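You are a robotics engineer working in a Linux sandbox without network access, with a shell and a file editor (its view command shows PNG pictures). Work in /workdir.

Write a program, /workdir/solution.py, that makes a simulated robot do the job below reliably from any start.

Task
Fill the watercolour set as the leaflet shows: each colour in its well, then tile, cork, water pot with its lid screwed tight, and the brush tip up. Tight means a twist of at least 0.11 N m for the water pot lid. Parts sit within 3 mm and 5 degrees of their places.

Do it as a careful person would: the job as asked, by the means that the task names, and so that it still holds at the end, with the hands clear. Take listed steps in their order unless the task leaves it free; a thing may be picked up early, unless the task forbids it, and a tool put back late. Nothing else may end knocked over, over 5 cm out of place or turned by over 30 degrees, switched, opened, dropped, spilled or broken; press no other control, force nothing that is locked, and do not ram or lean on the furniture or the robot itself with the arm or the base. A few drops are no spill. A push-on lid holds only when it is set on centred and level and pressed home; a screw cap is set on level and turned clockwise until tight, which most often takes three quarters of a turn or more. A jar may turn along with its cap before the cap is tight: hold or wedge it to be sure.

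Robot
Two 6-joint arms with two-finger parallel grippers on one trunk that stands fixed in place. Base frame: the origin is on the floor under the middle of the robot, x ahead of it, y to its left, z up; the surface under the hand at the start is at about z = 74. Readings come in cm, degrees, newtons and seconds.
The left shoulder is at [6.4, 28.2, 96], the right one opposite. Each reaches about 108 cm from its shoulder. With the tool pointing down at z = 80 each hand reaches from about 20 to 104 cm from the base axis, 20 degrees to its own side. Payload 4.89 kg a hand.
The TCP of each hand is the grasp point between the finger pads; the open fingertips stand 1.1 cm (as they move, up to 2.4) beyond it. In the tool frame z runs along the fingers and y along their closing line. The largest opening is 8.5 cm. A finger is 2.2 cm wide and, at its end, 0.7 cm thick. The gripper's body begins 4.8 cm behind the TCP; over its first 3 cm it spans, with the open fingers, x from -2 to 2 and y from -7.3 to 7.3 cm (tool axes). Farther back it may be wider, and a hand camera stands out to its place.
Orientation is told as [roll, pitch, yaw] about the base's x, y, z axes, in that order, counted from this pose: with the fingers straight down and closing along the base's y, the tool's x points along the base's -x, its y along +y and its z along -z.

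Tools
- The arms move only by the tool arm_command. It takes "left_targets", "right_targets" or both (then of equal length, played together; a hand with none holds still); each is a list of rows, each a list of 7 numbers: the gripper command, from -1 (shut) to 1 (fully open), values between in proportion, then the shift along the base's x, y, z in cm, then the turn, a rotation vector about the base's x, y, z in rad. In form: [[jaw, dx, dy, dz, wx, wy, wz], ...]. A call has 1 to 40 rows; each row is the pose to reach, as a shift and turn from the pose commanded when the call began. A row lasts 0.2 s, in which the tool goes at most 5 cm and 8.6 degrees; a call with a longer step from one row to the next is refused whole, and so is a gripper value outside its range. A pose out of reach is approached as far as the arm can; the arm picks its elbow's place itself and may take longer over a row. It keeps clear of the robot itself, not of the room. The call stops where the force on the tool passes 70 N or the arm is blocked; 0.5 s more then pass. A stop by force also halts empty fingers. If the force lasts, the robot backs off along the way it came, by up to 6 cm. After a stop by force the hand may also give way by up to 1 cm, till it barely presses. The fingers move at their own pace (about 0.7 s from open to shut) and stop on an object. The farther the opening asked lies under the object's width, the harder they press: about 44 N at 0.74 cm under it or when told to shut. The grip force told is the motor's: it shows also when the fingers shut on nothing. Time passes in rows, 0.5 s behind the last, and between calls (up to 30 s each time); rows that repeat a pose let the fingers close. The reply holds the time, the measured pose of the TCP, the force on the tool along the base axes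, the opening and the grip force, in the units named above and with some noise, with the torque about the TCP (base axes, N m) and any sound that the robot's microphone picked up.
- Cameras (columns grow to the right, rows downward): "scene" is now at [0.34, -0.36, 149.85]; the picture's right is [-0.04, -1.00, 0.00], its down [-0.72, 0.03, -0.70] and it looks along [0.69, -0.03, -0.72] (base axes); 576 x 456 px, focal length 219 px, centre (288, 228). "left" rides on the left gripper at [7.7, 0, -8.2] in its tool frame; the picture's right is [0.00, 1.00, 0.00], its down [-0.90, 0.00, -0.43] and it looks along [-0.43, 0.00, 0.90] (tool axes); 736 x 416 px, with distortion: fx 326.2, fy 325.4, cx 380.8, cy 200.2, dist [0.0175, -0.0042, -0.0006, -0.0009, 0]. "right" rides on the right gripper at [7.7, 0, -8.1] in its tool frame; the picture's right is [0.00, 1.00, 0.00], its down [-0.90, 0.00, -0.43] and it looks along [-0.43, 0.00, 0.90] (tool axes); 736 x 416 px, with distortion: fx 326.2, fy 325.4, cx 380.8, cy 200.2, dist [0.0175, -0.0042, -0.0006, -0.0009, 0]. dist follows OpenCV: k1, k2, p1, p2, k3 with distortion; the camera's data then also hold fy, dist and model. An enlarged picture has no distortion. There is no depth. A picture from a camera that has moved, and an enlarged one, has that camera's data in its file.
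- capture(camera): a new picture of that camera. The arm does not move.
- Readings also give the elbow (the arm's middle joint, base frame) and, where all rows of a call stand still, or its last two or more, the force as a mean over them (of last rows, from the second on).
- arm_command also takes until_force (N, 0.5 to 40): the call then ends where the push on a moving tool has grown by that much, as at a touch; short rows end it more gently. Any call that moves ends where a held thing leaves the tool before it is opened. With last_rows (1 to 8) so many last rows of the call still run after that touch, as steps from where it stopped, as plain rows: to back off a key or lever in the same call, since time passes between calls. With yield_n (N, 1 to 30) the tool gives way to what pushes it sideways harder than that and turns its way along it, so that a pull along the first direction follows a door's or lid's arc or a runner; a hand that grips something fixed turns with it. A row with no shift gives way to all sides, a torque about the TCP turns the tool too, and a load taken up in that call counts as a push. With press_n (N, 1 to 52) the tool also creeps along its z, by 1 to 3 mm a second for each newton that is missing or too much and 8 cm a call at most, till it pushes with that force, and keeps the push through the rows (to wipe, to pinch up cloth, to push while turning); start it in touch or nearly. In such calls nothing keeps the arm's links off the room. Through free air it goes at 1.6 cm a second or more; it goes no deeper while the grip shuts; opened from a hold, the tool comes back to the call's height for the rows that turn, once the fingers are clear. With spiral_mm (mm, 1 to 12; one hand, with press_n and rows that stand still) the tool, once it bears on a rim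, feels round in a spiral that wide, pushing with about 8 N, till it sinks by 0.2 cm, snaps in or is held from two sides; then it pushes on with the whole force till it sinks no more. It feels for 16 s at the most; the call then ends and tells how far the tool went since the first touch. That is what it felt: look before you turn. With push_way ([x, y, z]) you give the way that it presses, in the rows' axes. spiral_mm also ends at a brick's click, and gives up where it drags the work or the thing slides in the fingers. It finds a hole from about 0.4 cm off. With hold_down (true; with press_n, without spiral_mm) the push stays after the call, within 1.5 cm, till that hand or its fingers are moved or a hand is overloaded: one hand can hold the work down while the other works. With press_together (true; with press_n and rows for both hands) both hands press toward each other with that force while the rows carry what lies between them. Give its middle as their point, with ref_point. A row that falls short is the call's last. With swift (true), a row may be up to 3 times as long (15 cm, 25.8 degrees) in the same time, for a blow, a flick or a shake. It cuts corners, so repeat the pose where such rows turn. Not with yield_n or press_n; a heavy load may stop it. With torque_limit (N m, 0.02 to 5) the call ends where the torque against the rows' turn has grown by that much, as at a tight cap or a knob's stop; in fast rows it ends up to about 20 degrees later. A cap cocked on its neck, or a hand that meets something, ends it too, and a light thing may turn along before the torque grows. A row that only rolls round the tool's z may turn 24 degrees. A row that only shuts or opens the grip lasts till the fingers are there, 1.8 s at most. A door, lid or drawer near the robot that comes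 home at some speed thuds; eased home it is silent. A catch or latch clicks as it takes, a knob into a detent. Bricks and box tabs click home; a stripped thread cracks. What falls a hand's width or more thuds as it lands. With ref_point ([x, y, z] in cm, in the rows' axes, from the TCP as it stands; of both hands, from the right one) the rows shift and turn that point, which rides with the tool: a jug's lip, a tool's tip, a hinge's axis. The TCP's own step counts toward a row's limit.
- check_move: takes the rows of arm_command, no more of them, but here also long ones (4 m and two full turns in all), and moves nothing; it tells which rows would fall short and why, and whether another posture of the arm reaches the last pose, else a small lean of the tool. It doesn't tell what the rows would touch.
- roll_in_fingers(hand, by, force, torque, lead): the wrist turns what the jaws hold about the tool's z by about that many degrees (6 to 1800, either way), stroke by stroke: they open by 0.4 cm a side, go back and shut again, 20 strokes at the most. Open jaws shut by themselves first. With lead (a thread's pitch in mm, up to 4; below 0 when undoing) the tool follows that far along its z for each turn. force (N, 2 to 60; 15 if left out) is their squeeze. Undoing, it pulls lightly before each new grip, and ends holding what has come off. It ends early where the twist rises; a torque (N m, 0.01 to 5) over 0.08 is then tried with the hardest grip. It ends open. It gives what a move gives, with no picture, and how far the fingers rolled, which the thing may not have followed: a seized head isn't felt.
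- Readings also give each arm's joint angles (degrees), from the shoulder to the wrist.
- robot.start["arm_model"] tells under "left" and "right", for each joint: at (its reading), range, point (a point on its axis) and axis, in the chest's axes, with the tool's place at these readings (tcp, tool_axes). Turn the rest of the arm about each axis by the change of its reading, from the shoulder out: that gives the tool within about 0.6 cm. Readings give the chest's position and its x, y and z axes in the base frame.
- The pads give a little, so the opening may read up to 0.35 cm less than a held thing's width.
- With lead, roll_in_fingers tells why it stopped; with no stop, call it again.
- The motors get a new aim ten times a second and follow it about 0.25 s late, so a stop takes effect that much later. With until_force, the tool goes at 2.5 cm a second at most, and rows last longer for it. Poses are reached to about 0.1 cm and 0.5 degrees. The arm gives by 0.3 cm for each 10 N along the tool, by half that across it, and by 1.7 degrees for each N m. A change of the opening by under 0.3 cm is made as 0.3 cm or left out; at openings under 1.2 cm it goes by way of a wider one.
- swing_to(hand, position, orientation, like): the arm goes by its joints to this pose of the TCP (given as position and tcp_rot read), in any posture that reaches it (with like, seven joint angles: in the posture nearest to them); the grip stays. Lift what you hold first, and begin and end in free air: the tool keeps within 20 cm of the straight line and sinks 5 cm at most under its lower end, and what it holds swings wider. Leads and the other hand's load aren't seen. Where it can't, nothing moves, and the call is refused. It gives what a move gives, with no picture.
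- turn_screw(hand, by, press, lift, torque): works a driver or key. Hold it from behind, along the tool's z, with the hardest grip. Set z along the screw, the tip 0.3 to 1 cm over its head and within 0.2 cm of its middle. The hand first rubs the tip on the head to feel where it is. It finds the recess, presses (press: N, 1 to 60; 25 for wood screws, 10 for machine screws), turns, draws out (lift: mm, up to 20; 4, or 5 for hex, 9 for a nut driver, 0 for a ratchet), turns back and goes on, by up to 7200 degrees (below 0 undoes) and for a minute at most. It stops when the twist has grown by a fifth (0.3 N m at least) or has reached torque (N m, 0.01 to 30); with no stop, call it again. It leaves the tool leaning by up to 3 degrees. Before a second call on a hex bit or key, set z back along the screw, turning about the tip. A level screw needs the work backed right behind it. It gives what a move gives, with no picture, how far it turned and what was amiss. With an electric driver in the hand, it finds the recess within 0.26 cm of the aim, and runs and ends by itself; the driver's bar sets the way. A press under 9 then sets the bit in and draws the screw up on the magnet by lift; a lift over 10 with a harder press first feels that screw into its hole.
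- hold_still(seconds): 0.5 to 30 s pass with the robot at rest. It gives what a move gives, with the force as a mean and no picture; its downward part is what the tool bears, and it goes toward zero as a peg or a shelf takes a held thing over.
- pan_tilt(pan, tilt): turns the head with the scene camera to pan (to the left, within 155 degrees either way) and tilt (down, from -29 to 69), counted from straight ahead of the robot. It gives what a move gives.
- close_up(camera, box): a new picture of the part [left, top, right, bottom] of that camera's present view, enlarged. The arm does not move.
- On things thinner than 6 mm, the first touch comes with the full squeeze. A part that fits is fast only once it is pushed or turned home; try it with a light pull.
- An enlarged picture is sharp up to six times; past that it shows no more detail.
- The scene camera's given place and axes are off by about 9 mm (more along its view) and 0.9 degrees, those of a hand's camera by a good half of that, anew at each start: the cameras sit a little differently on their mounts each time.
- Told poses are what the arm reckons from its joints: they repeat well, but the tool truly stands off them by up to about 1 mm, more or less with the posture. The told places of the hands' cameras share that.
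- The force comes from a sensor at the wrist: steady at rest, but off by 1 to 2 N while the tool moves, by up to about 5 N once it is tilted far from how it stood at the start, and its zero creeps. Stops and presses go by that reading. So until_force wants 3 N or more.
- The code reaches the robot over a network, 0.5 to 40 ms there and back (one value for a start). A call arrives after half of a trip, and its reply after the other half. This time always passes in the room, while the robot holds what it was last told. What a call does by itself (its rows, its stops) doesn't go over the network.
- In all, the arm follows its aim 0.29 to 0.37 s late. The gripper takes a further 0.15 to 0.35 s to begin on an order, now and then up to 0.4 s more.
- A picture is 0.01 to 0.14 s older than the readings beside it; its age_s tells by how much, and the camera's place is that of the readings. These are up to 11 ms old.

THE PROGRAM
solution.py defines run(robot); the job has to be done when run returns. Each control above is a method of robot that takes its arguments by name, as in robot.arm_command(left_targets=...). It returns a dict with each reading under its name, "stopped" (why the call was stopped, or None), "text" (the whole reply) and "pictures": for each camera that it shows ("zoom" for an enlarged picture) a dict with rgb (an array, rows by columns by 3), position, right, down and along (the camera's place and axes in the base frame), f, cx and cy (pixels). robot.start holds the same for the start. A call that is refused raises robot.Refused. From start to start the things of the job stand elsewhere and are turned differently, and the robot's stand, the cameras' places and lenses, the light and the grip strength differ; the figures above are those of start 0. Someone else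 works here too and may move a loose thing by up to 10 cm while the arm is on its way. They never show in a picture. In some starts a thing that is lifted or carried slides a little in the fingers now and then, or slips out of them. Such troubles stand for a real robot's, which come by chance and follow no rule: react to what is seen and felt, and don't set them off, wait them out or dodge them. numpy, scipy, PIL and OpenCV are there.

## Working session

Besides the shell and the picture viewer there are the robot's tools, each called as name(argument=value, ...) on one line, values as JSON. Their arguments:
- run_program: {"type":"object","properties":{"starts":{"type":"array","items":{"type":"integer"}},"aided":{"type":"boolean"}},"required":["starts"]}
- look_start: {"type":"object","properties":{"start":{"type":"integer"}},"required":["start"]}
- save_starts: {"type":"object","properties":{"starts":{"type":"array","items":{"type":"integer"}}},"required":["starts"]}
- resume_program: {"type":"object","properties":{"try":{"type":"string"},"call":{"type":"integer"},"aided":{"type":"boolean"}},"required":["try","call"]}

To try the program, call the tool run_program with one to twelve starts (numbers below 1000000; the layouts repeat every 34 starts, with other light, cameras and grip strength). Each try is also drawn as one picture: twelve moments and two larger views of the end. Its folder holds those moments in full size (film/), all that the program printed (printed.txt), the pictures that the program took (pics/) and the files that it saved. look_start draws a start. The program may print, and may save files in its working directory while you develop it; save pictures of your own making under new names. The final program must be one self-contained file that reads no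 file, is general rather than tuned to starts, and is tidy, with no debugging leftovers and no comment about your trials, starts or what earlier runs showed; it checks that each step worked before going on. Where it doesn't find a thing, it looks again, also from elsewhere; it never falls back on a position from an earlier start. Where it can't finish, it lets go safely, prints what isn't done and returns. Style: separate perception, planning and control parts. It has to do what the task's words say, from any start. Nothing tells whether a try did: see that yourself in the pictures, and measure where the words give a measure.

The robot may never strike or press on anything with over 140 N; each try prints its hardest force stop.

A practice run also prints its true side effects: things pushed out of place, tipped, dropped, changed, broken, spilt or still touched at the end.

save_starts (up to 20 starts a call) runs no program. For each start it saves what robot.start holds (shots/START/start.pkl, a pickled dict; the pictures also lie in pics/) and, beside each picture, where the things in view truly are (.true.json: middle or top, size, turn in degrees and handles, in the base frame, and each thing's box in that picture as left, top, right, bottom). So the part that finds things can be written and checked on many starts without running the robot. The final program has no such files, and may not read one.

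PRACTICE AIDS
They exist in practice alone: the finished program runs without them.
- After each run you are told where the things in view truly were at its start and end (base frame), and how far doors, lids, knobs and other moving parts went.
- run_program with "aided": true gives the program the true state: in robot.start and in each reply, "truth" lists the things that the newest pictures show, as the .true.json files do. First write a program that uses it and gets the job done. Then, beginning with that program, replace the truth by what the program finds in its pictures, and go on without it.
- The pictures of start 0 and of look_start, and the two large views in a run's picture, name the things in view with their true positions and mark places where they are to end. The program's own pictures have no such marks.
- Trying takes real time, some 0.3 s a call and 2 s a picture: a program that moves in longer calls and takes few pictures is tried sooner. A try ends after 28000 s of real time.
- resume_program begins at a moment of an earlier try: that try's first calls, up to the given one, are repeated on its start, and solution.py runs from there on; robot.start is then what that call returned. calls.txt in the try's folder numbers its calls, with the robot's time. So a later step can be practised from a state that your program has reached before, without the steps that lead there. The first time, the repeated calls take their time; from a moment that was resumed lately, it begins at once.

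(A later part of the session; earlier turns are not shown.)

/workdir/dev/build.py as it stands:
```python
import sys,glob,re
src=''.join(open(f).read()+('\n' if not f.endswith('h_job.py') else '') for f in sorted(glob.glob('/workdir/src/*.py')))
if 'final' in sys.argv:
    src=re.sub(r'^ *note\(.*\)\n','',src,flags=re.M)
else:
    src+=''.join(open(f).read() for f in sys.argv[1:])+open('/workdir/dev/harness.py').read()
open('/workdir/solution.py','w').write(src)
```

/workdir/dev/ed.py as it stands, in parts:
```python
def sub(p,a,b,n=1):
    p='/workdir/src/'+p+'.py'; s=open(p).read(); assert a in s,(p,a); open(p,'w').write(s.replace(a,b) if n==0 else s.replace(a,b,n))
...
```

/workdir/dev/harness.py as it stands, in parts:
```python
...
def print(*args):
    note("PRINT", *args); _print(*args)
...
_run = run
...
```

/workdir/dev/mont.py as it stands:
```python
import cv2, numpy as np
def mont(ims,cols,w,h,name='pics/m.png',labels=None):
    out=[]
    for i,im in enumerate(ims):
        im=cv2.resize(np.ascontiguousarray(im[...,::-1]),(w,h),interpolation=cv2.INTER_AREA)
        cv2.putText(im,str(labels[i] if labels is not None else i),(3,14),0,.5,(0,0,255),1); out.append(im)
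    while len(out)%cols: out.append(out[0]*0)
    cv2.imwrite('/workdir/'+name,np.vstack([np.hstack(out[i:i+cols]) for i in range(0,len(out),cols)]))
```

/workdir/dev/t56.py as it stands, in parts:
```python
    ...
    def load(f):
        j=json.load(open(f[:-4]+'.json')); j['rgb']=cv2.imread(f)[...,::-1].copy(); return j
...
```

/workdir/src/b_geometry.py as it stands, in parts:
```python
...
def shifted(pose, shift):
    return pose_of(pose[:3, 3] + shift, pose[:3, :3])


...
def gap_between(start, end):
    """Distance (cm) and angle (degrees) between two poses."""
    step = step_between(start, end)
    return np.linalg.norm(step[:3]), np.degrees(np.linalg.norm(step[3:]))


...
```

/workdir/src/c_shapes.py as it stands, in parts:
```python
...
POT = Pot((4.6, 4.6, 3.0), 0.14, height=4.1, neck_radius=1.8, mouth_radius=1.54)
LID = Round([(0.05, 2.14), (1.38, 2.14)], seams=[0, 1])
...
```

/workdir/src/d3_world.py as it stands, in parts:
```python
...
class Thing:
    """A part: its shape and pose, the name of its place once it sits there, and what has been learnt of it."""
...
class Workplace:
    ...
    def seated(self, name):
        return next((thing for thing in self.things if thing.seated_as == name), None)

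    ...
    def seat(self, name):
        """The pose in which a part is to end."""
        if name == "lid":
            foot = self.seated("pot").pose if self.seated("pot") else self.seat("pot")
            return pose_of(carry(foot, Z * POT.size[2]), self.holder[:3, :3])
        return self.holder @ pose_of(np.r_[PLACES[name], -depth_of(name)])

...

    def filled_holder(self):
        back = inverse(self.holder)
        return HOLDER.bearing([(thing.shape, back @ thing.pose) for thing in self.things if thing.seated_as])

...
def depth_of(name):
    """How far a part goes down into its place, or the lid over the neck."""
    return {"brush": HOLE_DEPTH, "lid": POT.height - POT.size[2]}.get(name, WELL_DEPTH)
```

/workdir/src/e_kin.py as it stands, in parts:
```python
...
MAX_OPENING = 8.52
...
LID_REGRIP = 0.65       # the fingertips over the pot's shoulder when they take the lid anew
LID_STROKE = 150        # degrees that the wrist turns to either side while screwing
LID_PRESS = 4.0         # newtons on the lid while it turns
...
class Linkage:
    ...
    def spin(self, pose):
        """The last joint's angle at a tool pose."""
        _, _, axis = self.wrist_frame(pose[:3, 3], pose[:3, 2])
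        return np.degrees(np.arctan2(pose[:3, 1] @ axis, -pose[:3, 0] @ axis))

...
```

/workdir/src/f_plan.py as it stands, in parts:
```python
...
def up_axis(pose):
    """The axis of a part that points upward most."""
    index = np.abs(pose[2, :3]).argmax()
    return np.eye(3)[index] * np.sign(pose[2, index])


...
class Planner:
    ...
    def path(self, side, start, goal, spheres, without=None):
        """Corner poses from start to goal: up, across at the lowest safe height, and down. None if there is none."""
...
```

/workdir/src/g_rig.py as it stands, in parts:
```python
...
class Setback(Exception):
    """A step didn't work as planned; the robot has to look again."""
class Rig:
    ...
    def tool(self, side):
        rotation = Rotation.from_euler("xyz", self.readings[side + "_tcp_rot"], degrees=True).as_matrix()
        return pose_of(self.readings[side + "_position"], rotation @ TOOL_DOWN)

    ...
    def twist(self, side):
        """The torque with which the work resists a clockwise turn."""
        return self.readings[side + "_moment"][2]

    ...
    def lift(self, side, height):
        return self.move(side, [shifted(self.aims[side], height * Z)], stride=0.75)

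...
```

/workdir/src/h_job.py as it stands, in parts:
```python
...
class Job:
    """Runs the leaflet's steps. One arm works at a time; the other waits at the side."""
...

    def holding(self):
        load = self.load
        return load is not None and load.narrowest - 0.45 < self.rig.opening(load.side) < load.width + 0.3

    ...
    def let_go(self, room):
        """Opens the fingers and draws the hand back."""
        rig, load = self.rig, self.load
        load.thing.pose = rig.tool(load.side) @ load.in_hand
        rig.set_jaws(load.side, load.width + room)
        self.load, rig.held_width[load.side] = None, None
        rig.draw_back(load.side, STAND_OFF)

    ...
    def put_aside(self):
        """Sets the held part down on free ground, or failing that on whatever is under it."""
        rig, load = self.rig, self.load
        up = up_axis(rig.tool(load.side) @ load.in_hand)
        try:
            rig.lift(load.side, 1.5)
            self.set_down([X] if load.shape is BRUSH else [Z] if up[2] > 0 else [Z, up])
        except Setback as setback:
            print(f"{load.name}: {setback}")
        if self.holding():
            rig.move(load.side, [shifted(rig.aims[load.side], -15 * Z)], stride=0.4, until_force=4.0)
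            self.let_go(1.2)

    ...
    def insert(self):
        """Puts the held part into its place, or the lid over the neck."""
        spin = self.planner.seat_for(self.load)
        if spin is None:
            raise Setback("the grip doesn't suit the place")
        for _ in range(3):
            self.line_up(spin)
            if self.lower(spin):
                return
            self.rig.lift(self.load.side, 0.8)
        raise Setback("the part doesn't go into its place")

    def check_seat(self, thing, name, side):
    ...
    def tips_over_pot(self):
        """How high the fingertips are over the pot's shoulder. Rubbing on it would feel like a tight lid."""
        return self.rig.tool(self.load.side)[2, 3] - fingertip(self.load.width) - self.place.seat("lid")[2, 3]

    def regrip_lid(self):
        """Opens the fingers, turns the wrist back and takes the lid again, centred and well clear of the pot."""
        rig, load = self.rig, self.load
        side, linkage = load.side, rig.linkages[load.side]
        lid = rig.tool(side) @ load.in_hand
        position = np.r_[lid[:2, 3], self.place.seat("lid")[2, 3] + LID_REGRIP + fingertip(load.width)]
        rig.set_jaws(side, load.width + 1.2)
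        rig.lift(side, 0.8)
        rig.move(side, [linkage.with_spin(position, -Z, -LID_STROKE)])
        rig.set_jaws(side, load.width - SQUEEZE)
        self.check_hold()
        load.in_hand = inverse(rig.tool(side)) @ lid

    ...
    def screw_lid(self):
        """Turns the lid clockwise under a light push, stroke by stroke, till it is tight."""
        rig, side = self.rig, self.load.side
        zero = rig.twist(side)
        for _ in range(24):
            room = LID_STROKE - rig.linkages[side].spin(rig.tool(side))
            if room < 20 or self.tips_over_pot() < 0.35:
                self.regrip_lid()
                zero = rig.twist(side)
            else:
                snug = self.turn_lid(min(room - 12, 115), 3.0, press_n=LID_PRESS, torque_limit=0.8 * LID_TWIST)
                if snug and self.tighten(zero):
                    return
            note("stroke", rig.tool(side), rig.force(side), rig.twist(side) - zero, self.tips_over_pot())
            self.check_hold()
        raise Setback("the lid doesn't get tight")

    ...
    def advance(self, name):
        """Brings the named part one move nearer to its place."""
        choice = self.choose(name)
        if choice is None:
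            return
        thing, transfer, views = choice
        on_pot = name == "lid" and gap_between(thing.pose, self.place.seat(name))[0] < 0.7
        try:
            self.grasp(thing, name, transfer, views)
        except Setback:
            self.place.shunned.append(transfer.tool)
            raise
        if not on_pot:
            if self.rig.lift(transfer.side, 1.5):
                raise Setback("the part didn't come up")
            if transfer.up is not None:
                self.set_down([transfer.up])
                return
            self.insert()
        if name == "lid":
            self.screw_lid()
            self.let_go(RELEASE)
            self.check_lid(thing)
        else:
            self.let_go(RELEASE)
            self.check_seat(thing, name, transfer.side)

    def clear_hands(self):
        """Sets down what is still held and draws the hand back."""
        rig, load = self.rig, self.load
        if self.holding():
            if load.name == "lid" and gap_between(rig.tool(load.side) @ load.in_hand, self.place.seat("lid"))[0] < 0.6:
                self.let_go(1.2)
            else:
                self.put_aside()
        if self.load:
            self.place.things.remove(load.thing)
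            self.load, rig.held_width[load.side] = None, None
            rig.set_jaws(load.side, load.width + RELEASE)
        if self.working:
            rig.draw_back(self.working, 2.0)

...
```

```bash
cd /workdir; cat dev/ed.py; python3 - <<'E'
import sys; sys.path.insert(0,'dev')
from ed import *
sub('e_kin',"LID_STROKE = 150 ","LID_CAUGHT = 0.95       # nearer than this to its seat, the lid isn't lifted: the pot might come with it\nLID_STROKE = 150 ") if False else None
E
grep -n "spiral\|down \[" runs/031_*/notes.txt | grep -v text | awk -F: '$3>285' | cut -c10-130 | head -60
```

```text
def sub(p,a,b,n=1):
    p='/workdir/src/'+p+'.py'; s=open(p).read(); assert a in s,(p,a); open(p,'w').write(s.replace(a,b) if n==0 else s.replace(a,b,n))
def between(p,a,b,new):
    p='/workdir/src/'+p+'.py'; s=open(p).read(); i=s.index(a); j=s.index(b,i) if b else len(s); open(p,'w').write(s[:i]+new+s[j:])
start3021/notes.txt:163:295: down [0.20 -0.60 1.20] [0.0 -0.3 1.5mm 0.1 0.1 0.1d]
start3021/notes.txt:174:311: down [-0.20 0.90 0.40] [0.1 -0.2 2.2mm 0.1 -0.1 -0.1d]
start3021/notes.txt:187:329: down [0.20 -0.10 1.20] [0.4 0.6 -0.2mm 0.2 0.2 0.1d]
start3021/notes.txt:200:346: down [0.50 0.50 0.40] [0.4 -0.1 0.5mm -0.1 -0.0 -0.0d]
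start3021/notes.txt:212:361: down [0.90 0.10 1.20] [-0.1 -0.0 10.2mm -0.3 0.2 -0.1d]
start3021/notes.txt:213:362: spiral {} [-0.30 -0.90 6.70] [1.0 0.4 8.3mm -0.1 0.0 -0.1d]
start3021/notes.txt:215:363: spiral {'spiral_mm': 3.0} [-0.20 -0.80 1.70] [1.0 1.8 4.0mm -1.5 -0.3 -1.2d]
start3021/notes.txt:244:398: down [1.10 -0.40 -0.40] [-0.1 0.2 -0.9mm -0.3 -0.4 0.2d]
start3022/notes.txt:187:293: down [0.30 -1.20 0.20] [0.1 0.1 5.2mm 0.1 0.1 0.3d]
start3022/notes.txt:188:294: spiral {} [-1.60 -1.10 8.90] [0.1 0.4 -0.2mm 0.1 0.1 0.2d]
start3022/notes.txt:200:309: down [0.40 -0.30 1.00] [0.0 -0.1 9.8mm -0.0 0.3 -0.2d]
start3022/notes.txt:201:310: spiral {} [-3.90 -0.50 7.90] [-0.4 0.7 4.7mm -0.2 0.2 -0.2d]
start3022/notes.txt:230:346: down [3.30 -1.40 0.90] [-0.1 -0.1 0.5mm -0.3 0.1 -0.2d]
start3023/notes.txt:193:295: down [0.00 -0.60 0.70] [0.1 -0.6 4.4mm -0.5 0.2 -0.0d]
start3023/notes.txt:225:333: down [3.20 -1.10 1.40] [0.2 -0.1 -1.0mm 0.1 -0.0 -0.0d]
start3024/notes.txt:185:301: down [0.00 0.90 0.00] [0.0 -0.4 0.3mm -0.2 0.3 -0.1d]
start3024/notes.txt:205:330: down [-0.20 0.40 0.20] [-0.0 -0.0 10.1mm -0.1 0.0 -0.3d]
start3024/notes.txt:206:331: spiral {} [-4.30 0.30 7.80] [-0.4 0.5 4.5mm -0.3 0.0 -0.3d]
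start3024/notes.txt:233:364: down [0.20 0.40 -0.60] [-0.0 -0.5 16.0mm 0.2 -0.1 0.1d]
start3024/notes.txt:234:365: spiral {} [-1.70 -2.20 9.00] [0.1 -0.5 -0.7mm -0.1 0.2 -0.1d]
start3025/notes.txt:177:288: down [-0.30 -0.10 0.70] [0.4 -0.3 0.3mm 0.1 0.1 0.0d]
start3025/notes.txt:189:304: down [0.20 -0.30 0.60] [0.2 -0.0 4.9mm 0.1 -0.1 0.4d]
start3025/notes.txt:219:340: down [0.50 -3.20 0.30] [0.1 -0.4 -0.2mm 0.0 -0.2 0.0d]
start3026/notes.txt:182:292: down [0.10 -0.10 0.20] [0.1 0.0 0.0mm 0.1 0.2 0.2d]
start3026/notes.txt:194:307: down [0.00 0.50 0.30] [0.2 -0.2 10.6mm 0.1 -0.2 0.2d]
start3026/notes.txt:195:308: spiral {} [0.10 -0.30 7.80] [0.7 -0.1 10.2mm -0.2 -0.4 0.2d]
start3026/notes.txt:197:309: spiral {'spiral_mm': 3.0} [-0.90 -0.20 1.20] [1.4 -1.5 4.5mm 0.2 0.5 0.2d]
start3026/notes.txt:231:350: down [0.50 -1.10 0.90] [0.6 -0.2 4.7mm -0.1 -0.0 0.2d]
start3027/notes.txt:178:288: down [0.20 0.20 0.80] [0.5 0.1 -0.5mm -0.1 -0.3 -0.2d]
start3027/notes.txt:189:304: down [0.20 1.00 0.70] [0.3 -0.2 0.5mm -0.1 0.3 0.2d]
start3027/notes.txt:201:319: down [-0.10 1.30 1.50] [-0.1 -0.1 11.2mm 0.1 -0.1 -0.1d]
start3027/notes.txt:202:320: spiral {} [1.80 2.00 6.10] [0.5 0.2 4.9mm 0.0 -0.6 -0.1d]
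start3027/notes.txt:232:356: down [-4.00 3.30 -0.30] [-0.0 0.3 16.7mm -0.2 0.3 0.1d]
start3027/notes.txt:233:357: spiral {} [-8.10 3.60 8.70] [-0.1 0.5 0.1mm 0.1 0.5 0.0d]
start3028/notes.txt:179:292: down [0.20 -0.10 0.80] [-0.1 -0.6 8.1mm -0.1 -0.0 0.3d]
start3028/notes.txt:180:293: spiral {} [-1.70 1.70 5.40] [0.4 -0.3 4.0mm -0.3 0.1 0.1d]
start3028/notes.txt:194:320: down [-0.20 0.40 -0.90] [0.3 0.5 3.8mm 0.1 -0.2 0.1d]
start3028/notes.txt:205:336: down [-0.60 0.10 -0.80] [0.0 0.1 4.1mm -0.2 -0.4 -0.0d]
start3028/notes.txt:216:351: down [0.10 -0.10 0.70] [0.2 -0.1 0.2mm 0.0 0.2 -0.1d]
start3028/notes.txt:228:366: down [0.30 0.10 -0.20] [0.2 0.1 10.4mm -0.1 0.0 -0.1d]
start3028/notes.txt:229:367: spiral {} [-4.50 0.40 7.40] [-0.6 0.9 4.8mm -0.1 0.2 -0.0d]
start3028/notes.txt:261:405: down [3.90 -1.70 4.50] [0.5 -0.6 0.2mm -0.0 0.0 0.0d]
start3029/notes.txt:182:290: down [0.10 0.20 1.10] [0.2 -0.0 0.6mm 0.4 0.2 -0.2d]
start3029/notes.txt:203:328: down [-0.10 0.40 1.70] [0.2 -0.2 10.5mm -0.1 0.0 0.1d]
start3029/notes.txt:204:329: spiral {} [-1.30 -0.40 7.40] [0.5 0.3 10.2mm 0.1 -0.0 0.2d]
start3029/notes.txt:206:330: spiral {'spiral_mm': 3.0} [0.20 0.80 0.90] [-0.2 1.4 4.6mm -0.9 -0.6 -0.3d]
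start3029/notes.txt:241:371: down [-3.20 0.50 1.70] [0.6 -0.1 1.9mm 0.1 -0.1 0.1d]
start3030/notes.txt:188:294: down [0.00 0.20 2.10] [0.0 0.3 11.4mm -0.1 -0.1 0.1d]
start3030/notes.txt:189:295: spiral {} [2.10 -1.00 6.70] [0.6 0.3 4.8mm -0.1 -0.3 0.1d]
start3030/notes.txt:221:333: down [0.70 -2.60 1.30] [0.6 -0.4 1.8mm -0.2 0.1 0.0d]
start3031/notes.txt:178:287: down [1.90 -0.30 0.10] [0.8 -0.1 0.3mm 0.1 0.1 -0.1d]
start3031/notes.txt:197:317: down [0.60 -0.10 0.60] [0.1 -0.1 0.5mm 0.1 -0.1 -0.1d]
start3031/notes.txt:217:346: down [0.10 -0.40 0.80] [0.1 -0.2 9.8mm -0.1 -0.2 -0.1d]
start3031/notes.txt:218:347: spiral {} [-0.90 2.10 7.20] [-0.2 0.4 3.9mm -0.1 -0.4 -0.1d]
start3031/notes.txt:251:386: down [0.40 -0.50 1.80] [-0.0 0.3 -0.4mm 0.1 0.2 0.1d]
start3032/notes.txt:181:291: down [-0.30 0.90 1.40] [0.0 0.0 0.5mm 0.0 0.0 -0.1d]
start3032/notes.txt:193:306: down [-0.40 0.80 1.60] [-0.0 0.1 11.2mm -0.0 0.0 -0.0d]
start3032/notes.txt:194:307: spiral {} [-2.00 0.30 6.10] [0.1 0.6 8.5mm -0.2 -0.1 -0.1d]
start3032/notes.txt:196:308: spiral {'spiral_mm': 3.0} [0.00 -0.10 1.80] [2.2 -3.2 4.9mm 1.9 1.1 1.3d]
start3032/notes.txt:223:341: down [3.20 1.60 1.20] [0.7 -0.0 0.3mm -0.2 0.0 0.2d]
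```

```bash
cd /workdir; python3 - <<'E'
import sys; sys.path.insert(0,'dev')
from ed import *
sub('d3_world','''    def filled_holder(self):''','''    def on_neck(self, name, pose):
        """Whether a part is the lid, so far down over the neck that lifting it might take the pot along."""
        return name == "lid" and gap_between(pose, self.seat(name))[0] < depth_of(name) - 0.15

    def filled_holder(self):''')
sub('h_job','''                return
            self.rig.lift(self.load.side, 0.8)
''','''                return
            if self.place.on_neck(self.load.name, self.held_pose()):
                raise Setback("the lid sticks on the neck")
            self.rig.lift(self.load.side, 0.8)
''')
sub('h_job','''    def holding(self):''','''    def held_pose(self):
        return self.rig.tool(self.load.side) @ self.load.in_hand

    def holding(self):''')
sub('h_job','''        load.thing.pose = rig.tool(load.side) @ load.in_hand
''','''        load.thing.pose = self.held_pose()
''')
sub('h_job','''up = up_axis(rig.tool(load.side) @ load.in_hand)''','''up = up_axis(self.held_pose())''')
sub('h_job','''        lid = rig.tool(side) @ load.in_hand
''','''        lid = self.held_pose()
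''')
sub('h_job','''        on_pot = name == "lid" and gap_between(thing.pose, self.place.seat(name))[0] < 0.7
        try:''','''        try:''')
sub('h_job','''        if not on_pot:''','''        if not self.place.on_neck(name, thing.pose):''')
sub('h_job','''            if load.name == "lid" and gap_between(rig.tool(load.side) @ load.in_hand, self.place.seat("lid"))[0] < 0.6:''','''            if self.place.on_neck(load.name, self.held_pose()):''')
sub('h_job','''        """Turns the lid clockwise under a light push, stroke by stroke, till it is tight."""
        rig, side = self.rig, self.load.side
        zero = rig.twist(side)
        for _ in range(24):
            room = LID_STROKE - rig.linkages[side].spin(rig.tool(side))
            if room < 20 or self.tips_over_pot() < 0.35:
''','''        """Lets the lid settle level on the neck, then turns it clockwise under a light push till it is tight."""
        rig, side, zero = self.rig, self.load.side, None
        for _ in range(24):
            room = LID_STROKE - rig.linkages[side].spin(rig.tool(side))
            if zero is None or room < 20 or self.tips_over_pot() < 0.35:
''')
E
python3 dev/build.py dev/x8.py
```

```text
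(no output)
```

run_program(starts=[2011,2014,2015,2018,2019,2020])

```text
start 2011: the program ran to its end; ended at 251 s after 127 calls; force stops 0; side effects: none; picture: runs/039_start2011/film.png
truly, at the start (base frame, cm): pan holder middle [79.6, -12.0, 76.0], turned -90.0 degrees; yellow paint pan middle [58.0, -38.1, 74.8], turned 83.0 degrees; orange paint pan middle [82.2, 25.2, 75.7], turned -131.0 degrees; red paint pan middle [91.7, -53.4, 75.3], turned 30.0 degrees; pink paint pan middle [61.6, -8.1, 74.8], turned -3.0 degrees; purple paint pan middle [58.1, -29.0, 74.8], turned -174.0 degrees; blue paint pan middle [66.3, 17.3, 74.8], turned -180.0 degrees; teal paint pan middle [80.6, 8.0, 75.7], turned -94.0 degrees; green paint pan middle [71.6, -43.1, 75.7], turned 39.0 degrees; brown paint pan middle [89.2, 20.9, 75.7], turned -9.0 degrees; beige paint pan middle [78.6, -51.7, 75.7], turned -173.0 degrees; grey paint pan middle [84.8, -30.6, 75.7], turned 53.0 degrees; black paint pan middle [74.1, 26.2, 75.7], turned -19.0 degrees; mixing tile middle [92.0, 11.7, 75.7], turned -129.0 degrees; cork dabbing block middle [96.6, 2.5, 76.0], turned -13.0 degrees; square water pot middle [100.5, -48.7, 76.6], turned 169.0 degrees
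truly, at the end (base frame, cm): pan holder middle [79.7, -12.0, 76.0], turned -90.0 degrees; yellow paint pan middle [58.0, -38.1, 74.8], turned 83.0 degrees; orange paint pan middle [82.2, 25.2, 75.7], turned -131.0 degrees; red paint pan middle [91.7, -53.5, 75.3], turned 29.0 degrees; pink paint pan middle [61.6, -8.1, 74.8], turned -3.0 degrees; purple paint pan middle [58.1, -29.0, 74.8], turned -174.0 degrees; blue paint pan middle [66.3, 17.3, 74.8], turned -180.0 degrees; teal paint pan middle [80.6, 8.0, 75.7], turned -94.0 degrees; green paint pan middle [71.6, -43.1, 75.7], turned 39.0 degrees; brown paint pan middle [89.2, 20.9, 75.7], turned -9.0 degrees; beige paint pan middle [78.6, -51.7, 75.7], turned -173.0 degrees; grey paint pan middle [84.8, -30.6, 75.7], turned 53.0 degrees; black paint pan middle [74.1, 26.2, 75.7], turned -18.0 degrees; mixing tile middle [92.0, 11.7, 75.7], turned -129.0 degrees; cork dabbing block middle [96.6, 2.5, 76.0], turned -13.0 degrees; square water pot middle [74.1, -18.6, 78.4], turned 179.0 degrees
The set is filled.
real 185 cpu 31

start 2014: the program ran to its end; ended at 197 s after 101 calls; force stops 0; side effects: none; picture: runs/039_start2014/film.png
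truly, at the start (base frame, cm): pan holder middle [74.6, -17.0, 76.0], turned -90.0 degrees; yellow paint pan middle [60.7, -54.0, 75.3], turned -3.0 degrees; orange paint pan middle [94.7, 11.2, 75.4], turned -145.0 degrees; red paint pan middle [75.6, -59.7, 74.8], turned -50.0 degrees; pink paint pan middle [56.3, -6.5, 74.8], turned -123.0 degrees; purple paint pan middle [55.1, -37.1, 74.8], turned -26.0 degrees; blue paint pan middle [64.9, 17.0, 75.7], turned 62.0 degrees; teal paint pan middle [91.0, 0.9, 75.7], turned 20.0 degrees; green paint pan middle [64.1, -37.7, 75.7], turned 59.0 degrees; brown paint pan middle [79.5, 9.7, 75.7], turned -101.0 degrees; beige paint pan middle [83.6, -51.3, 75.7], turned 6.0 degrees; grey paint pan middle [75.6, -37.0, 75.7], turned -91.0 degrees; black paint pan middle [67.6, 10.5, 75.7], turned -95.0 degrees; mixing tile middle [80.3, 17.9, 75.7], turned 96.0 degrees; cork dabbing block middle [90.2, -6.2, 76.0], turned 62.0 degrees; square water pot middle [76.6, -50.4, 76.9], turned -162.0 degrees
truly, at the end (base frame, cm): pan holder middle [74.7, -17.0, 76.0], turned -90.0 degrees; yellow paint pan middle [60.7, -54.0, 75.3], turned -3.0 degrees; orange paint pan middle [94.7, 11.2, 75.4], turned -145.0 degrees; red paint pan middle [75.6, -59.7, 74.8], turned -50.0 degrees; pink paint pan middle [56.3, -6.5, 74.8], turned -123.0 degrees; purple paint pan middle [55.1, -37.1, 74.8], turned -26.0 degrees; blue paint pan middle [64.9, 17.0, 75.7], turned 62.0 degrees; teal paint pan middle [91.0, 0.9, 75.7], turned 20.0 degrees; green paint pan middle [64.1, -37.7, 75.7], turned 59.0 degrees; brown paint pan middle [79.5, 9.7, 75.7], turned -101.0 degrees; beige paint pan middle [83.6, -51.3, 75.7], turned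 6.0 degrees; grey paint pan middle [75.6, -37.0, 75.7], turned -91.0 degrees; black paint pan middle [67.6, 10.5, 75.7], turned -95.0 degrees; mixing tile middle [80.3, 17.9, 75.7], turned 96.0 degrees; cork dabbing block middle [90.2, -6.2, 76.0], turned 62.0 degrees; square water pot middle [69.1, -23.6, 78.4], turned 179.0 degrees
The set is filled.
real 157 cpu 19

start 2015: the program ran to its end; ended at 208 s after 108 calls; force stops 0; side effects: none; picture: runs/039_start2015/film.png
truly, at the start (base frame, cm): pan holder middle [69.6, -12.0, 76.0], turned -90.0 degrees; yellow paint pan middle [57.7, -49.5, 75.7], turned -169.0 degrees; orange paint pan middle [69.8, 21.3, 75.7], turned -50.0 degrees; red paint pan middle [74.2, -42.5, 75.7], turned -163.0 degrees; pink paint pan middle [55.8, -4.7, 75.3], turned 42.0 degrees; purple paint pan middle [51.5, -26.7, 74.8], turned 21.0 degrees; blue paint pan middle [55.5, 21.5, 75.3], turned 177.0 degrees; teal paint pan middle [70.5, 5.8, 75.7], turned 176.0 degrees; green paint pan middle [62.0, -30.4, 75.7], turned 150.0 degrees; brown paint pan middle [89.8, 22.2, 75.3], turned 93.0 degrees; beige paint pan middle [76.4, -49.0, 75.7], turned -99.0 degrees; grey paint pan middle [83.8, -27.3, 75.7], turned -90.0 degrees; black paint pan middle [51.8, 17.2, 74.8], turned 48.0 degrees; mixing tile middle [82.3, 13.0, 75.7], turned -122.0 degrees; cork dabbing block middle [85.5, -0.4, 76.0], turned -119.0 degrees; square water pot middle [83.3, -50.4, 76.9], turned -141.0 degrees
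truly, at the end (base frame, cm): pan holder middle [69.7, -11.9, 76.0], turned -90.0 degrees; yellow paint pan middle [57.7, -49.5, 75.7], turned -169.0 degrees; orange paint pan middle [69.8, 21.3, 75.7], turned -50.0 degrees; red paint pan middle [74.2, -42.5, 75.7], turned -163.0 degrees; pink paint pan middle [55.7, -4.7, 75.3], turned 42.0 degrees; purple paint pan middle [51.5, -26.7, 74.8], turned 21.0 degrees; blue paint pan middle [55.5, 21.5, 75.3], turned 177.0 degrees; teal paint pan middle [70.5, 5.8, 75.7], turned 176.0 degrees; green paint pan middle [62.0, -30.4, 75.7], turned 150.0 degrees; brown paint pan middle [89.9, 22.2, 75.3], turned 92.0 degrees; beige paint pan middle [76.4, -49.0, 75.7], turned -99.0 degrees; grey paint pan middle [83.8, -27.3, 75.7], turned -90.0 degrees; black paint pan middle [51.8, 17.2, 74.8], turned 48.0 degrees; mixing tile middle [82.3, 13.0, 75.7], turned -122.0 degrees; cork dabbing block middle [85.5, -0.4, 76.0], turned -119.0 degrees; square water pot middle [64.1, -18.5, 78.4], turned -91.0 degrees
The set is filled.
real 155 cpu 19

start 2018: the program ran to its end; ended at 246 s after 111 calls; force stops 0; side effects: none; picture: runs/039_start2018/film.png
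truly, at the start (base frame, cm): pan holder middle [79.6, -22.0, 76.0], turned -90.0 degrees; yellow paint pan middle [66.2, -59.3, 75.3], turned -104.0 degrees; orange paint pan middle [88.8, 18.4, 75.6], turned -32.0 degrees; red paint pan middle [94.8, -62.3, 75.6], turned -162.0 degrees; pink paint pan middle [60.5, -16.9, 74.8], turned -81.0 degrees; purple paint pan middle [73.6, -55.8, 75.7], turned -83.0 degrees; blue paint pan middle [75.0, 20.1, 75.3], turned -96.0 degrees; teal paint pan middle [95.5, -13.3, 75.7], turned -104.0 degrees; green paint pan middle [66.6, -49.2, 75.4], turned 75.0 degrees; brown paint pan middle [86.8, 8.3, 75.7], turned -86.0 degrees; beige paint pan middle [86.0, -59.3, 75.7], turned 45.0 degrees; grey paint pan middle [83.4, -40.0, 75.7], turned -97.0 degrees; black paint pan middle [70.3, 4.1, 75.7], turned 153.0 degrees; mixing tile middle [96.3, 9.0, 75.7], turned -174.0 degrees; cork dabbing block middle [89.5, 1.4, 76.0], turned 84.0 degrees; square water pot middle [90.0, -51.6, 76.9], turned 169.0 degrees
truly, at the end (base frame, cm): pan holder middle [79.6, -22.0, 76.0], turned -90.0 degrees; yellow paint pan middle [66.1, -59.4, 75.3], turned -103.0 degrees; orange paint pan middle [88.8, 18.5, 75.5], turned -32.0 degrees; red paint pan middle [94.8, -62.4, 75.6], turned -162.0 degrees; pink paint pan middle [60.5, -16.9, 74.8], turned -81.0 degrees; purple paint pan middle [73.6, -55.8, 75.7], turned -83.0 degrees; blue paint pan middle [75.0, 20.1, 75.3], turned -96.0 degrees; teal paint pan middle [95.5, -13.3, 75.7], turned -104.0 degrees; green paint pan middle [66.6, -49.2, 75.4], turned 75.0 degrees; brown paint pan middle [86.8, 8.3, 75.7], turned -86.0 degrees; beige paint pan middle [86.0, -59.3, 75.7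], turned 45.0 degrees; grey paint pan middle [83.4, -40.0, 75.7], turned -97.0 degrees; black paint pan middle [70.3, 4.1, 75.7], turned 153.0 degrees; mixing tile middle [96.3, 9.0, 75.7], turned -174.0 degrees; cork dabbing block middle [89.5, 1.4, 76.0], turned 84.0 degrees; square water pot middle [74.0, -28.6, 78.4], turned 179.0 degrees
The set is filled.
real 193 cpu 26

start 2019: the program ran to its end; ended at 256 s after 130 calls; force stops 0; side effects: none; picture: runs/039_start2019/film.png
truly, at the start (base frame, cm): pan holder middle [79.6, -22.0, 76.0], turned -90.0 degrees; yellow paint pan middle [60.8, -45.6, 74.8], turned 64.0 degrees; orange paint pan middle [80.5, 20.8, 74.8], turned 14.0 degrees; red paint pan middle [88.8, -65.0, 74.8], turned -7.0 degrees; pink paint pan middle [69.9, -1.3, 75.7], turned 40.0 degrees; purple paint pan middle [75.1, -53.6, 75.7], turned -3.0 degrees; blue paint pan middle [72.5, 5.9, 75.7], turned 67.0 degrees; teal paint pan middle [87.8, 1.3, 75.7], turned 179.0 degrees; green paint pan middle [68.8, -49.2, 75.7], turned -144.0 degrees; brown paint pan middle [79.6, -0.3, 75.7], turned 157.0 degrees; beige paint pan middle [88.1, -54.6, 75.7], turned -153.0 degrees; grey paint pan middle [93.9, -32.4, 75.7], turned 176.0 degrees; black paint pan middle [66.7, 10.8, 75.3], turned 0.0 degrees; mixing tile middle [91.0, 12.4, 75.7], turned -39.0 degrees; cork dabbing block middle [94.0, -4.4, 76.0], turned -80.0 degrees; square water pot middle [100.5, -55.5, 76.6], turned 95.0 degrees
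truly, at the end (base frame, cm): pan holder middle [79.7, -22.0, 76.0], turned -90.0 degrees; yellow paint pan middle [60.8, -45.6, 74.8], turned 64.0 degrees; orange paint pan middle [80.5, 20.8, 74.8], turned 14.0 degrees; red paint pan middle [88.8, -65.0, 74.8], turned -7.0 degrees; pink paint pan middle [69.9, -1.3, 75.7], turned 40.0 degrees; purple paint pan middle [75.1, -53.6, 75.7], turned -3.0 degrees; blue paint pan middle [72.5, 5.9, 75.7], turned 67.0 degrees; teal paint pan middle [87.8, 1.3, 75.7], turned 179.0 degrees; green paint pan middle [68.8, -49.2, 75.7], turned -144.0 degrees; brown paint pan middle [79.6, -0.3, 75.7], turned 157.0 degrees; beige paint pan middle [88.1, -54.6, 75.7], turned -153.0 degrees; grey paint pan middle [93.9, -32.4, 75.7], turned 176.0 degrees; black paint pan middle [66.7, 10.8, 75.3], turned 0.0 degrees; mixing tile middle [91.0, 12.4, 75.7], turned -39.0 degrees; cork dabbing block middle [94.0, -4.4, 76.0], turned -80.0 degrees; square water pot middle [74.1, -28.6, 78.4], turned 89.0 degrees
pot: the part isn't where it was measured; looking again
The set is filled.
real 179 cpu 26

start 2020: the program ran to its end; ended at 222 s after 123 calls; force stops 0; side effects: none; picture: runs/039_start2020/film.png
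truly, at the start (base frame, cm): pan holder middle [69.6, -17.0, 76.0], turned -90.0 degrees; yellow paint pan middle [50.5, -44.4, 74.8], turned 63.0 degrees; orange paint pan middle [80.1, 24.0, 75.4], turned -45.0 degrees; red paint pan middle [69.3, -42.0, 75.7], turned 31.0 degrees; pink paint pan middle [53.2, -17.3, 74.8], turned -101.0 degrees; purple paint pan middle [45.9, -28.6, 74.8], turned -68.0 degrees; blue paint pan middle [57.8, 22.4, 75.7], turned 125.0 degrees; teal paint pan middle [73.6, 5.2, 75.7], turned 160.0 degrees; green paint pan middle [57.9, -43.7, 75.7], turned 0.0 degrees; brown paint pan middle [70.0, 18.4, 75.7], turned 101.0 degrees; beige paint pan middle [66.3, -59.8, 74.8], turned 11.0 degrees; grey paint pan middle [74.6, -35.4, 75.7], turned -160.0 degrees; black paint pan middle [65.8, 9.9, 75.7], turned 159.0 degrees; mixing tile middle [90.1, 10.7, 75.4], turned 104.0 degrees; cork dabbing block middle [81.6, 5.7, 76.0], turned -35.0 degrees; square water pot middle [73.8, -58.5, 76.7], turned 47.0 degrees
truly, at the end (base frame, cm): pan holder middle [69.7, -17.0, 76.0], turned -90.0 degrees; yellow paint pan middle [50.5, -44.4, 74.8], turned 63.0 degrees; orange paint pan middle [80.1, 24.1, 75.4], turned -45.0 degrees; red paint pan middle [69.3, -42.0, 75.7], turned 31.0 degrees; pink paint pan middle [53.2, -17.3, 74.8], turned -101.0 degrees; purple paint pan middle [45.9, -28.6, 74.8], turned -68.0 degrees; blue paint pan middle [57.8, 22.4, 75.7], turned 125.0 degrees; teal paint pan middle [73.6, 5.2, 75.7], turned 160.0 degrees; green paint pan middle [57.9, -43.7, 75.7], turned 0.0 degrees; brown paint pan middle [70.0, 18.4, 75.7], turned 101.0 degrees; beige paint pan middle [66.3, -59.8, 74.8], turned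 11.0 degrees; grey paint pan middle [74.6, -35.4, 75.7], turned -160.0 degrees; black paint pan middle [65.8, 9.9, 75.7], turned 159.0 degrees; mixing tile middle [90.2, 10.8, 75.4], turned 103.0 degrees; cork dabbing block middle [81.6, 5.7, 76.0], turned -35.0 degrees; square water pot middle [64.1, -23.6, 78.4], turned 89.0 degrees
lid: the part isn't where it was measured; looking again
The set is filled.
real 170 cpu 24
```

```bash
cd /workdir; for d in runs/039_*; do echo $d; sed -n '/FAULT/,$p' $d/notes.txt | cut -c1-150 | grep -v "dropped\|  text\|: twist\|seen\|gone" | head -24; done
```

```text
runs/039_start2011
94: PRINT FAULT B
95: down [0.10 0.00 0.90] [-0.2 0.2 6.5mm 0.2 0.1 0.0d]
99: stroke <74.2,-18.7,82.3 h-22 z[-0.0, 0.0, -1.0]> [0.00 -0.40 0.70] 0.00 0.65
100: stroke <74.0,-18.7,82.2 h-137 z[0.0, -0.0, -1.0]> [-0.70 -0.40 2.80] 0.03 0.55
101: stroke <74.1,-18.5,82.1 h108 z[-0.01, 0.0, -1.0]> [-2.80 0.10 3.40] 0.00 0.47
102: stroke <74.2,-18.6,82.0 h50 z[-0.0, 0.0, -1.0]> [-0.20 -0.40 3.00] 0.01 0.40
107: stroke <74.1,-18.6,82.3 h-22 z[0.0, -0.0, -1.0]> [-0.20 -0.30 -0.20] 0.00 0.64
108: stroke <74.1,-18.6,82.2 h-137 z[-0.0, 0.0, -1.0]> [-0.70 -0.50 2.70] 0.02 0.55
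109: stroke <74.1,-18.5,82.1 h108 z[0.0, 0.0, -1.0]> [0.10 -0.60 3.20] 0.04 0.45
116: held twist [0.17 0.18 0.19]
120: lid height 0.93 0.98 0.03
127: PRINT The set is filled.
runs/039_start2014
66: PRINT FAULT B
67: down [-0.10 -0.40 -0.50] [-0.7 0.1 12.7mm 0.1 0.1 -0.1d]
68: spiral {} [-2.40 -0.40 8.60] [0.8 -0.2 6.2mm -0.2 0.1 -0.1d]
72: stroke <69.0,-23.6,82.4 h-26 z[0.0, 0.01, -1.0]> [-0.30 0.00 0.20] 0.00 0.67
73: stroke <69.1,-23.6,82.3 h-140 z[-0.0, -0.0, -1.0]> [-3.90 0.30 5.30] 0.01 0.60
74: stroke <69.1,-23.6,82.2 h104 z[-0.01, -0.0, -1.0]> [-1.20 0.20 4.80] 0.04 0.49
75: stroke <69.1,-23.6,82.2 h47 z[-0.01, 0.0, -1.0]> [-0.40 0.30 3.00] 0.01 0.44
80: stroke <69.1,-23.6,82.4 h-26 z[-0.0, -0.0, -1.0]> [0.00 -0.20 -0.20] 0.00 0.67
81: stroke <69.1,-23.6,82.3 h-140 z[-0.01, 0.0, -1.0]> [-3.30 -0.20 3.70] 0.02 0.58
82: stroke <69.2,-23.6,82.2 h105 z[-0.0, 0.0, -1.0]> [-2.80 -0.20 3.20] 0.08 0.50
87: held twist [0.16 0.19 0.22]
91: lid height 0.92 0.98 0.02
101: PRINT The set is filled.
runs/039_start2015
67: PRINT FAULT B
68: down [-0.40 -0.40 0.50] [-0.0 -0.1 12.2mm 0.1 -0.2 -0.1d]
69: spiral {} [-0.70 -0.80 6.60] [-0.5 0.3 6.0mm -0.3 0.0 0.0d]
73: stroke <64.1,-18.7,82.3 h-20 z[-0.0, 0.0, -1.0]> [0.80 -0.60 0.90] 0.00 0.66
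74: stroke <64.1,-18.6,82.2 h-136 z[0.01, -0.0, -1.0]> [-0.70 -0.50 2.90] 0.03 0.53
75: stroke <64.1,-18.6,82.1 h109 z[-0.0, -0.01, -1.0]> [-0.20 -0.50 5.50] 0.02 0.45
76: stroke <64.1,-18.6,82.1 h52 z[-0.01, -0.0, -1.0]> [-1.80 -0.50 4.10] 0.01 0.40
81: stroke <64.1,-18.6,82.3 h-20 z[-0.0, -0.0, -1.0]> [0.90 -0.80 0.20] 0.00 0.66
82: stroke <64.1,-18.6,82.3 h-136 z[0.0, -0.0, -1.0]> [1.70 -1.50 3.10] 0.01 0.58
83: stroke <64.1,-18.6,82.2 h109 z[0.0, -0.01, -1.0]> [-0.30 -3.50 3.80] 0.07 0.47
91: held twist [0.17 0.18 0.18]
95: lid height 0.94 0.96 0.03
108: PRINT The set is filled.
runs/039_start2018
77: PRINT FAULT B
78: down [0.00 0.80 1.20] [-0.0 0.1 6.7mm -0.1 0.1 0.1d]
79: spiral {} [-1.10 0.80 7.40] [0.7 -0.2 6.7mm -0.3 0.1 0.1d]
80: spiral {'spiral_mm': 3.0} [0.90 -3.60 8.50] [-0.6 0.4 6.2mm -0.7 -0.3 -1.6d]
84: stroke <74.0,-28.5,82.4 h-30 z[0.01, 0.01, -1.0]> [2.10 2.40 0.50] 0.00 0.72
85: stroke <74.1,-28.6,82.3 h-145 z[0.01, 0.01, -1.0]> [2.20 6.90 3.20] -0.01 0.68
86: stroke <74.0,-28.7,82.2 h100 z[0.0, -0.0, -1.0]> [4.30 -0.90 4.30] 0.04 0.51
87: stroke <73.9,-28.6,82.1 h42 z[0.0, 0.0, -1.0]> [2.50 -0.90 3.40] 0.03 0.47
92: stroke <74.0,-28.6,82.3 h-30 z[-0.0, 0.01, -1.0]> [0.50 0.00 -0.50] 0.00 0.65
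93: stroke <74.0,-28.7,82.2 h-145 z[0.0, 0.0, -1.0]> [-2.60 2.60 4.60] 0.01 0.57
94: stroke <74.0,-28.6,82.1 h100 z[-0.0, 0.0, -1.0]> [1.50 5.20 3.50] 0.09 0.46
100: held twist [0.18 0.17 0.20]
104: lid height 0.94 0.96 0.03
111: PRINT The set is filled.
runs/039_start2019
96: PRINT FAULT B
97: down [-0.60 -0.10 1.00] [0.2 -0.2 11.8mm -0.0 -0.0 0.2d]
98: spiral {} [-1.70 -0.30 7.20] [0.4 -0.6 11.4mm 0.1 0.0 0.2d]
99: spiral {'spiral_mm': 3.0} [-0.70 -0.60 1.40] [-0.8 -0.7 6.4mm -0.7 -0.7 0.2d]
103: stroke <74.1,-28.6,82.3 h-30 z[-0.0, 0.0, -1.0]> [-0.20 -0.90 0.10] 0.00 0.64
104: stroke <74.1,-28.6,82.2 h-145 z[0.0, 0.0, -1.0]> [-1.20 0.20 4.30] 0.02 0.52
105: stroke <74.1,-28.6,82.1 h100 z[0.0, -0.01, -1.0]> [-0.90 0.10 3.90] 0.01 0.42
106: stroke <74.1,-28.6,82.1 h42 z[-0.0, -0.0, -1.0]> [-0.60 -0.20 4.80] 0.01 0.37
111: stroke <74.1,-28.6,82.4 h-30 z[0.0, 0.01, -1.0]> [-0.30 -0.50 0.60] 0.00 0.69
112: stroke <74.1,-28.6,82.3 h-145 z[0.0, -0.01, -1.0]> [-1.30 -0.50 4.90] 0.04 0.61
113: stroke <74.1,-28.6,82.2 h100 z[-0.0, -0.0, -1.0]> [-1.20 0.50 5.20] 0.05 0.50
119: held twist [0.14 0.19 0.20]
123: lid height 0.94 0.98 0.04
130: PRINT The set is filled.
runs/039_start2020
84: PRINT FAULT B
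85: down [0.90 -0.70 0.80] [0.0 -0.1 12.9mm -0.2 -0.3 0.0d]
86: spiral {} [-0.30 0.00 7.70] [0.7 -0.4 6.4mm -0.3 0.0 0.0d]
90: stroke <64.0,-23.5,82.5 h-25 z[0.0, 0.01, -1.0]> [-0.20 0.50 0.30] 0.00 0.74
91: stroke <64.0,-23.5,82.4 h-140 z[0.0, -0.01, -1.0]> [-1.50 0.20 4.50] 0.01 0.65
92: stroke <64.0,-23.5,82.3 h105 z[-0.0, 0.0, -1.0]> [0.10 2.20 2.60] 0.01 0.55
93: stroke <64.1,-23.5,82.2 h47 z[-0.0, 0.0, -1.0]> [1.20 -0.40 4.30] 0.02 0.50
98: stroke <64.1,-23.6,82.4 h-25 z[-0.0, 0.0, -1.0]> [0.30 -0.20 0.20] 0.00 0.65
99: stroke <64.1,-23.5,82.3 h-140 z[0.0, -0.0, -1.0]> [-1.90 -2.40 4.60] 0.03 0.56
100: stroke <64.1,-23.4,82.2 h105 z[-0.01, -0.0, -1.0]> [-4.00 0.30 4.60] 0.06 0.47
109: held twist [0.18 0.18 0.19]
113: lid height 0.94 0.98 0.03
123: PRINT The set is filled.
```

```bash
cd /workdir; cat dev/replay.py; sed -n '88,100p' runs/038_start2011/calls.txt | cut -c1-200; ls dev | tail -50 | tr '\n' ' '
```

```text
"""load(run): a fake robot that replays a logged try. python dev/replay.py runs/NNN replays with the present src."""
import sys,glob,pickle,cv2,numpy as np
sys.path.insert(0,'/workdir/dev')
from mont import *
def source(ns,d='src'):
    for f in sorted(glob.glob(f'/workdir/{d}/*.py'))+['/workdir/dev/harness.py']: exec(compile(open(f).read(),f,'exec'),ns)
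class End(BaseException): pass
class Fake:
    class Refused(Exception): pass
    def __init__(s,run,until=10**9):
        run=glob.glob(f'/workdir/runs/{int(run):03d}_*')[0] if str(run).isdigit() else run
        s.log=pickle.load(open(run+'/log.pkl','rb')); s.until=until
        files=sorted((f for f in glob.glob(run+'/pics/*.png') if not f.split('/')[-1].startswith('000')),key=lambda f:int(f.split('/')[-1].split('_')[0]))
        n=sum(len(c[2]['pictures']) for c in s.log['calls'] if isinstance(c[2],dict)); files=files[len(files)-n:] if len(files)>n else files
        s.files={}
        for i,(name,kw,r) in enumerate(s.log['calls']):
            for c in (r['pictures'] if isinstance(r,dict) else ()): s.files[i,c]=files.pop(0) if files else None
        s.start=s.log['start']; s.n=0
        for c,p in s.start['pictures'].items(): p['rgb']=cv2.imread(f'{run}/pics/000_{c}.png')[...,::-1].copy()
    def reply(s,i):
        r=dict(s.log['calls'][i][2]); r['pictures']={c:dict(p,rgb=cv2.imread(s.files[i,c])[...,::-1].copy()) for c,p in r['pictures'].items()}
        return r
    def image(s,n):
        "picture of call number n (1-based)"
        return list(s.reply(n-1)['pictures'].values())[0]['rgb']
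    def __getattr__(s,name):
        def call(**kw):
            if s.n>=min(s.until,len(s.log['calls'])): raise End('end')
            if s.log['calls'][s.n][0]=='hold_still' and name!='hold_still': s.n+=1
            nm,k,r=s.log['calls'][s.n]
            if nm!=name: raise End(f'diverged at {s.n+1}: {name} for {nm}')
            s.n+=1
            if isinstance(r,str): raise s.Refused(r)
            return s.reply(s.n-1)
        return call
if __name__=='__main__':
    ns={'ECHO':True}; source(ns)
    try: ns['_run'](ns['_Recorder'](Fake(sys.argv[1],int(sys.argv[2]) if len(sys.argv)>2 else 10**9)))
    except End as e: print(e)
88 157.5 s arm_command
89 162.6 s arm_command
90 162.6 s capture
91 164.2 s arm_command
92 167.3 s arm_command
93 171.0 s arm_command
94 178.8 s arm_command
95 180.2 s arm_command
96 181.7 s arm_command
97 181.7 s capture
98 183.3 s arm_command
99 189.3 s arm_command
100 190.3 s arm_command
t17.py t18.py t19.py t2.py t20.py t21.py t22.py t23.py t24.py t25.py t3.py t30.py t31.py t32.py t33.py t34.py t35.py t4.py t40.py t41.py t42.py t43.py t44.py t45.py t46.py t47.py t48.py t49.py t49s.py t5.py t50.py t51.py t52.py t53.py t54.py t55.py t56.py t6.py t7.py t8.py t9.py unused.py x1.py x2.py x3.py x4.py x5.py x6.py x7.py x8.py 
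```

```bash
cd /workdir; python3 - <<'E'
import pickle
L=pickle.load(open('runs/038_start2011/log.pkl','rb'))
import numpy as np
def plain(x):
    if isinstance(x,dict): return {k:plain(v) for k,v in x.items()}
    if isinstance(x,(list,tuple,np.ndarray)): return [plain(v) for v in x]
    return x.item() if hasattr(x,'item') else x
print(L['calls'][93][0],{k:v for k,v in L['calls'][93][1].items() if 'targets' not in k})
open('dev/x9.py','w').write('''
MAX_CALLS = 300
ARM_MODEL = %r
CHEST = %r
def experiment(robot):
    names = ["pot", "lid"]
    Job.undone = lambda self: [n for n in names if not (self.place and self.place.seated(n))]
    jaw = 2 * 5.5 / MAX_OPENING - 1
    robot.arm_command(right_targets=[[jaw, 0, 0, 0, 0, 0, 0]] * 3)
    robot.arm_command(right_targets=[[jaw, 0, 0, z, 0, 0, 0] for z in (1, 2, 3, 4, 4)])
    robot.close_up(camera="right", box=[220, 120, 560, 312])
    start = dict(robot.arm_command(right_targets=[[jaw, 0, 0, z, 0, 0, 0] for z in (4, 8, 12, 16, 20, 20, 20)]))
    start["arm_model"], start["chest position"] = ARM_MODEL, CHEST
    start["pictures"] = {c: robot.capture(camera=c)["pictures"][c] for c in ("scene", "left", "right")}
    robot.start = start
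    _run(robot)
'''%(plain(L['start']['arm_model']),plain(L['start']['chest position'])))
E
python3 dev/build.py dev/x9.py
```

```text
arm_command {'press_n': 8.0, 'push_way': [0.0, 0.0, -1.0], 'spiral_mm': 3.0}
```

resume_program(try="038_start2011", call=94)

```text
start 2011: the program ran to its end; ended at 678 s after 301 calls; force stops 0; side effects: none; picture: runs/040_start2011/film.png
truly, at the start (base frame, cm): pan holder middle [79.6, -12.0, 76.0], turned -90.0 degrees; yellow paint pan middle [58.0, -38.1, 74.8], turned 83.0 degrees; orange paint pan middle [82.2, 25.2, 75.7], turned -131.0 degrees; red paint pan middle [91.7, -53.4, 75.3], turned 30.0 degrees; pink paint pan middle [61.6, -8.1, 74.8], turned -3.0 degrees; purple paint pan middle [58.1, -29.0, 74.8], turned -174.0 degrees; blue paint pan middle [66.3, 17.3, 74.8], turned -180.0 degrees; teal paint pan middle [80.6, 8.0, 75.7], turned -94.0 degrees; green paint pan middle [71.6, -43.1, 75.7], turned 39.0 degrees; brown paint pan middle [89.2, 20.9, 75.7], turned -9.0 degrees; beige paint pan middle [78.6, -51.7, 75.7], turned -173.0 degrees; grey paint pan middle [84.8, -30.6, 75.7], turned 53.0 degrees; black paint pan middle [74.1, 26.2, 75.7], turned -19.0 degrees; mixing tile middle [92.0, 11.7, 75.7], turned -129.0 degrees; cork dabbing block middle [96.6, 2.5, 76.0], turned -13.0 degrees; square water pot middle [100.5, -48.7, 76.6], turned 169.0 degrees
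truly, at the end (base frame, cm): pan holder middle [79.7, -12.1, 76.0], turned -90.0 degrees; orange paint pan middle [82.2, 25.2, 75.7], turned -131.0 degrees; pink paint pan middle [61.6, -8.1, 74.8], turned -3.0 degrees; blue paint pan middle [66.3, 17.3, 74.8], turned -180.0 degrees; teal paint pan middle [80.6, 8.0, 75.7], turned -94.0 degrees; brown paint pan middle [89.2, 20.9, 75.7], turned -9.0 degrees; black paint pan middle [74.1, 26.2, 75.7], turned -18.0 degrees; mixing tile middle [92.0, 11.7, 75.7], turned -129.0 degrees; cork dabbing block middle [96.6, 2.5, 76.0], turned -13.0 degrees; pocket brush middle [94.9, -12.7, 76.4], turned 0.0 degrees; watercolour board middle [83.1, -12.0, 75.0], turned -90.0 degrees; watercolour set leaflet middle [109.8, -12.0, 87.3], turned -90.0 degrees; yellow brush cloth middle [81.1, 42.7, 76.1], its own corners [[73.2, 34.3, 74.4], [81.6, 40.8, 74.1], [85.9, 51.3, 74.1], [70.1, 41.5, 74.1]], 23% lying open; small green canvas middle [109.1, 37.0, 74.8], turned -176.0 degrees
pot: the part isn't in sight; looking again
pot: the part isn't in sight; looking again
pot: the part isn't in sight; looking again
pot: the part isn't in sight; looking again
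pot: the part isn't where it was seen; looking again
        ~~~~~~~~~~~^^^^^^^^^^^^^^^^^^^^^^^^^^^^^^^^^^^^^^^^^^
  File "solution.py", line 1796, in follow
    stopped = self.call("arm_command", **{side + "_targets": rows}, **options)
  File "solution.py", line 1776, in call
    self.readings = getattr(self.robot, control)(**arguments)
                    ~~~~~~~~~~~~~~~~~~~~~~~~~~~~^^^^^^^^^^^^^
  File "solution.py", line 2557, in call
    if len(_LOG['calls']) > globals().get('MAX_CALLS', 750): raise RuntimeError('dev abort')
                                                             ^^^^^^^^^^^^^^^^^^^^^^^^^^^^^^^
RuntimeError: dev abort

real 344 cpu 116
```

```bash
cd /workdir; ls runs/040_start2011/pics | head -8; python3 - <<'E'
s=open('dev/x9.py').read()
s=s.replace("    robot.start = start\n","""    robot.start = start
    plain = Job.search
    def search(self, names):
        place = self.place
        if not place.seated("pot"):
            pot, lid = Thing(POT, place.seat("pot"), 1.0), Thing(LID, shifted(place.seat("lid"), 0.7 * Z), 1.0)
            pot.seated_as = "pot"
            place.things = [t for t in place.things if t.shape not in (POT, LID)] + [pot, lid]
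            return
        plain(self, names)
    Job.search = search
""").replace("MAX_CALLS = 300","MAX_CALLS = 200")
open('dev/x9.py','w').write(s)
E
python3 dev/build.py dev/x9.py
```

```text
120_zoom.json
120_zoom.png
122_scene.json
122_scene.png
123_left.json
123_left.png
124_right.json
124_right.png
```

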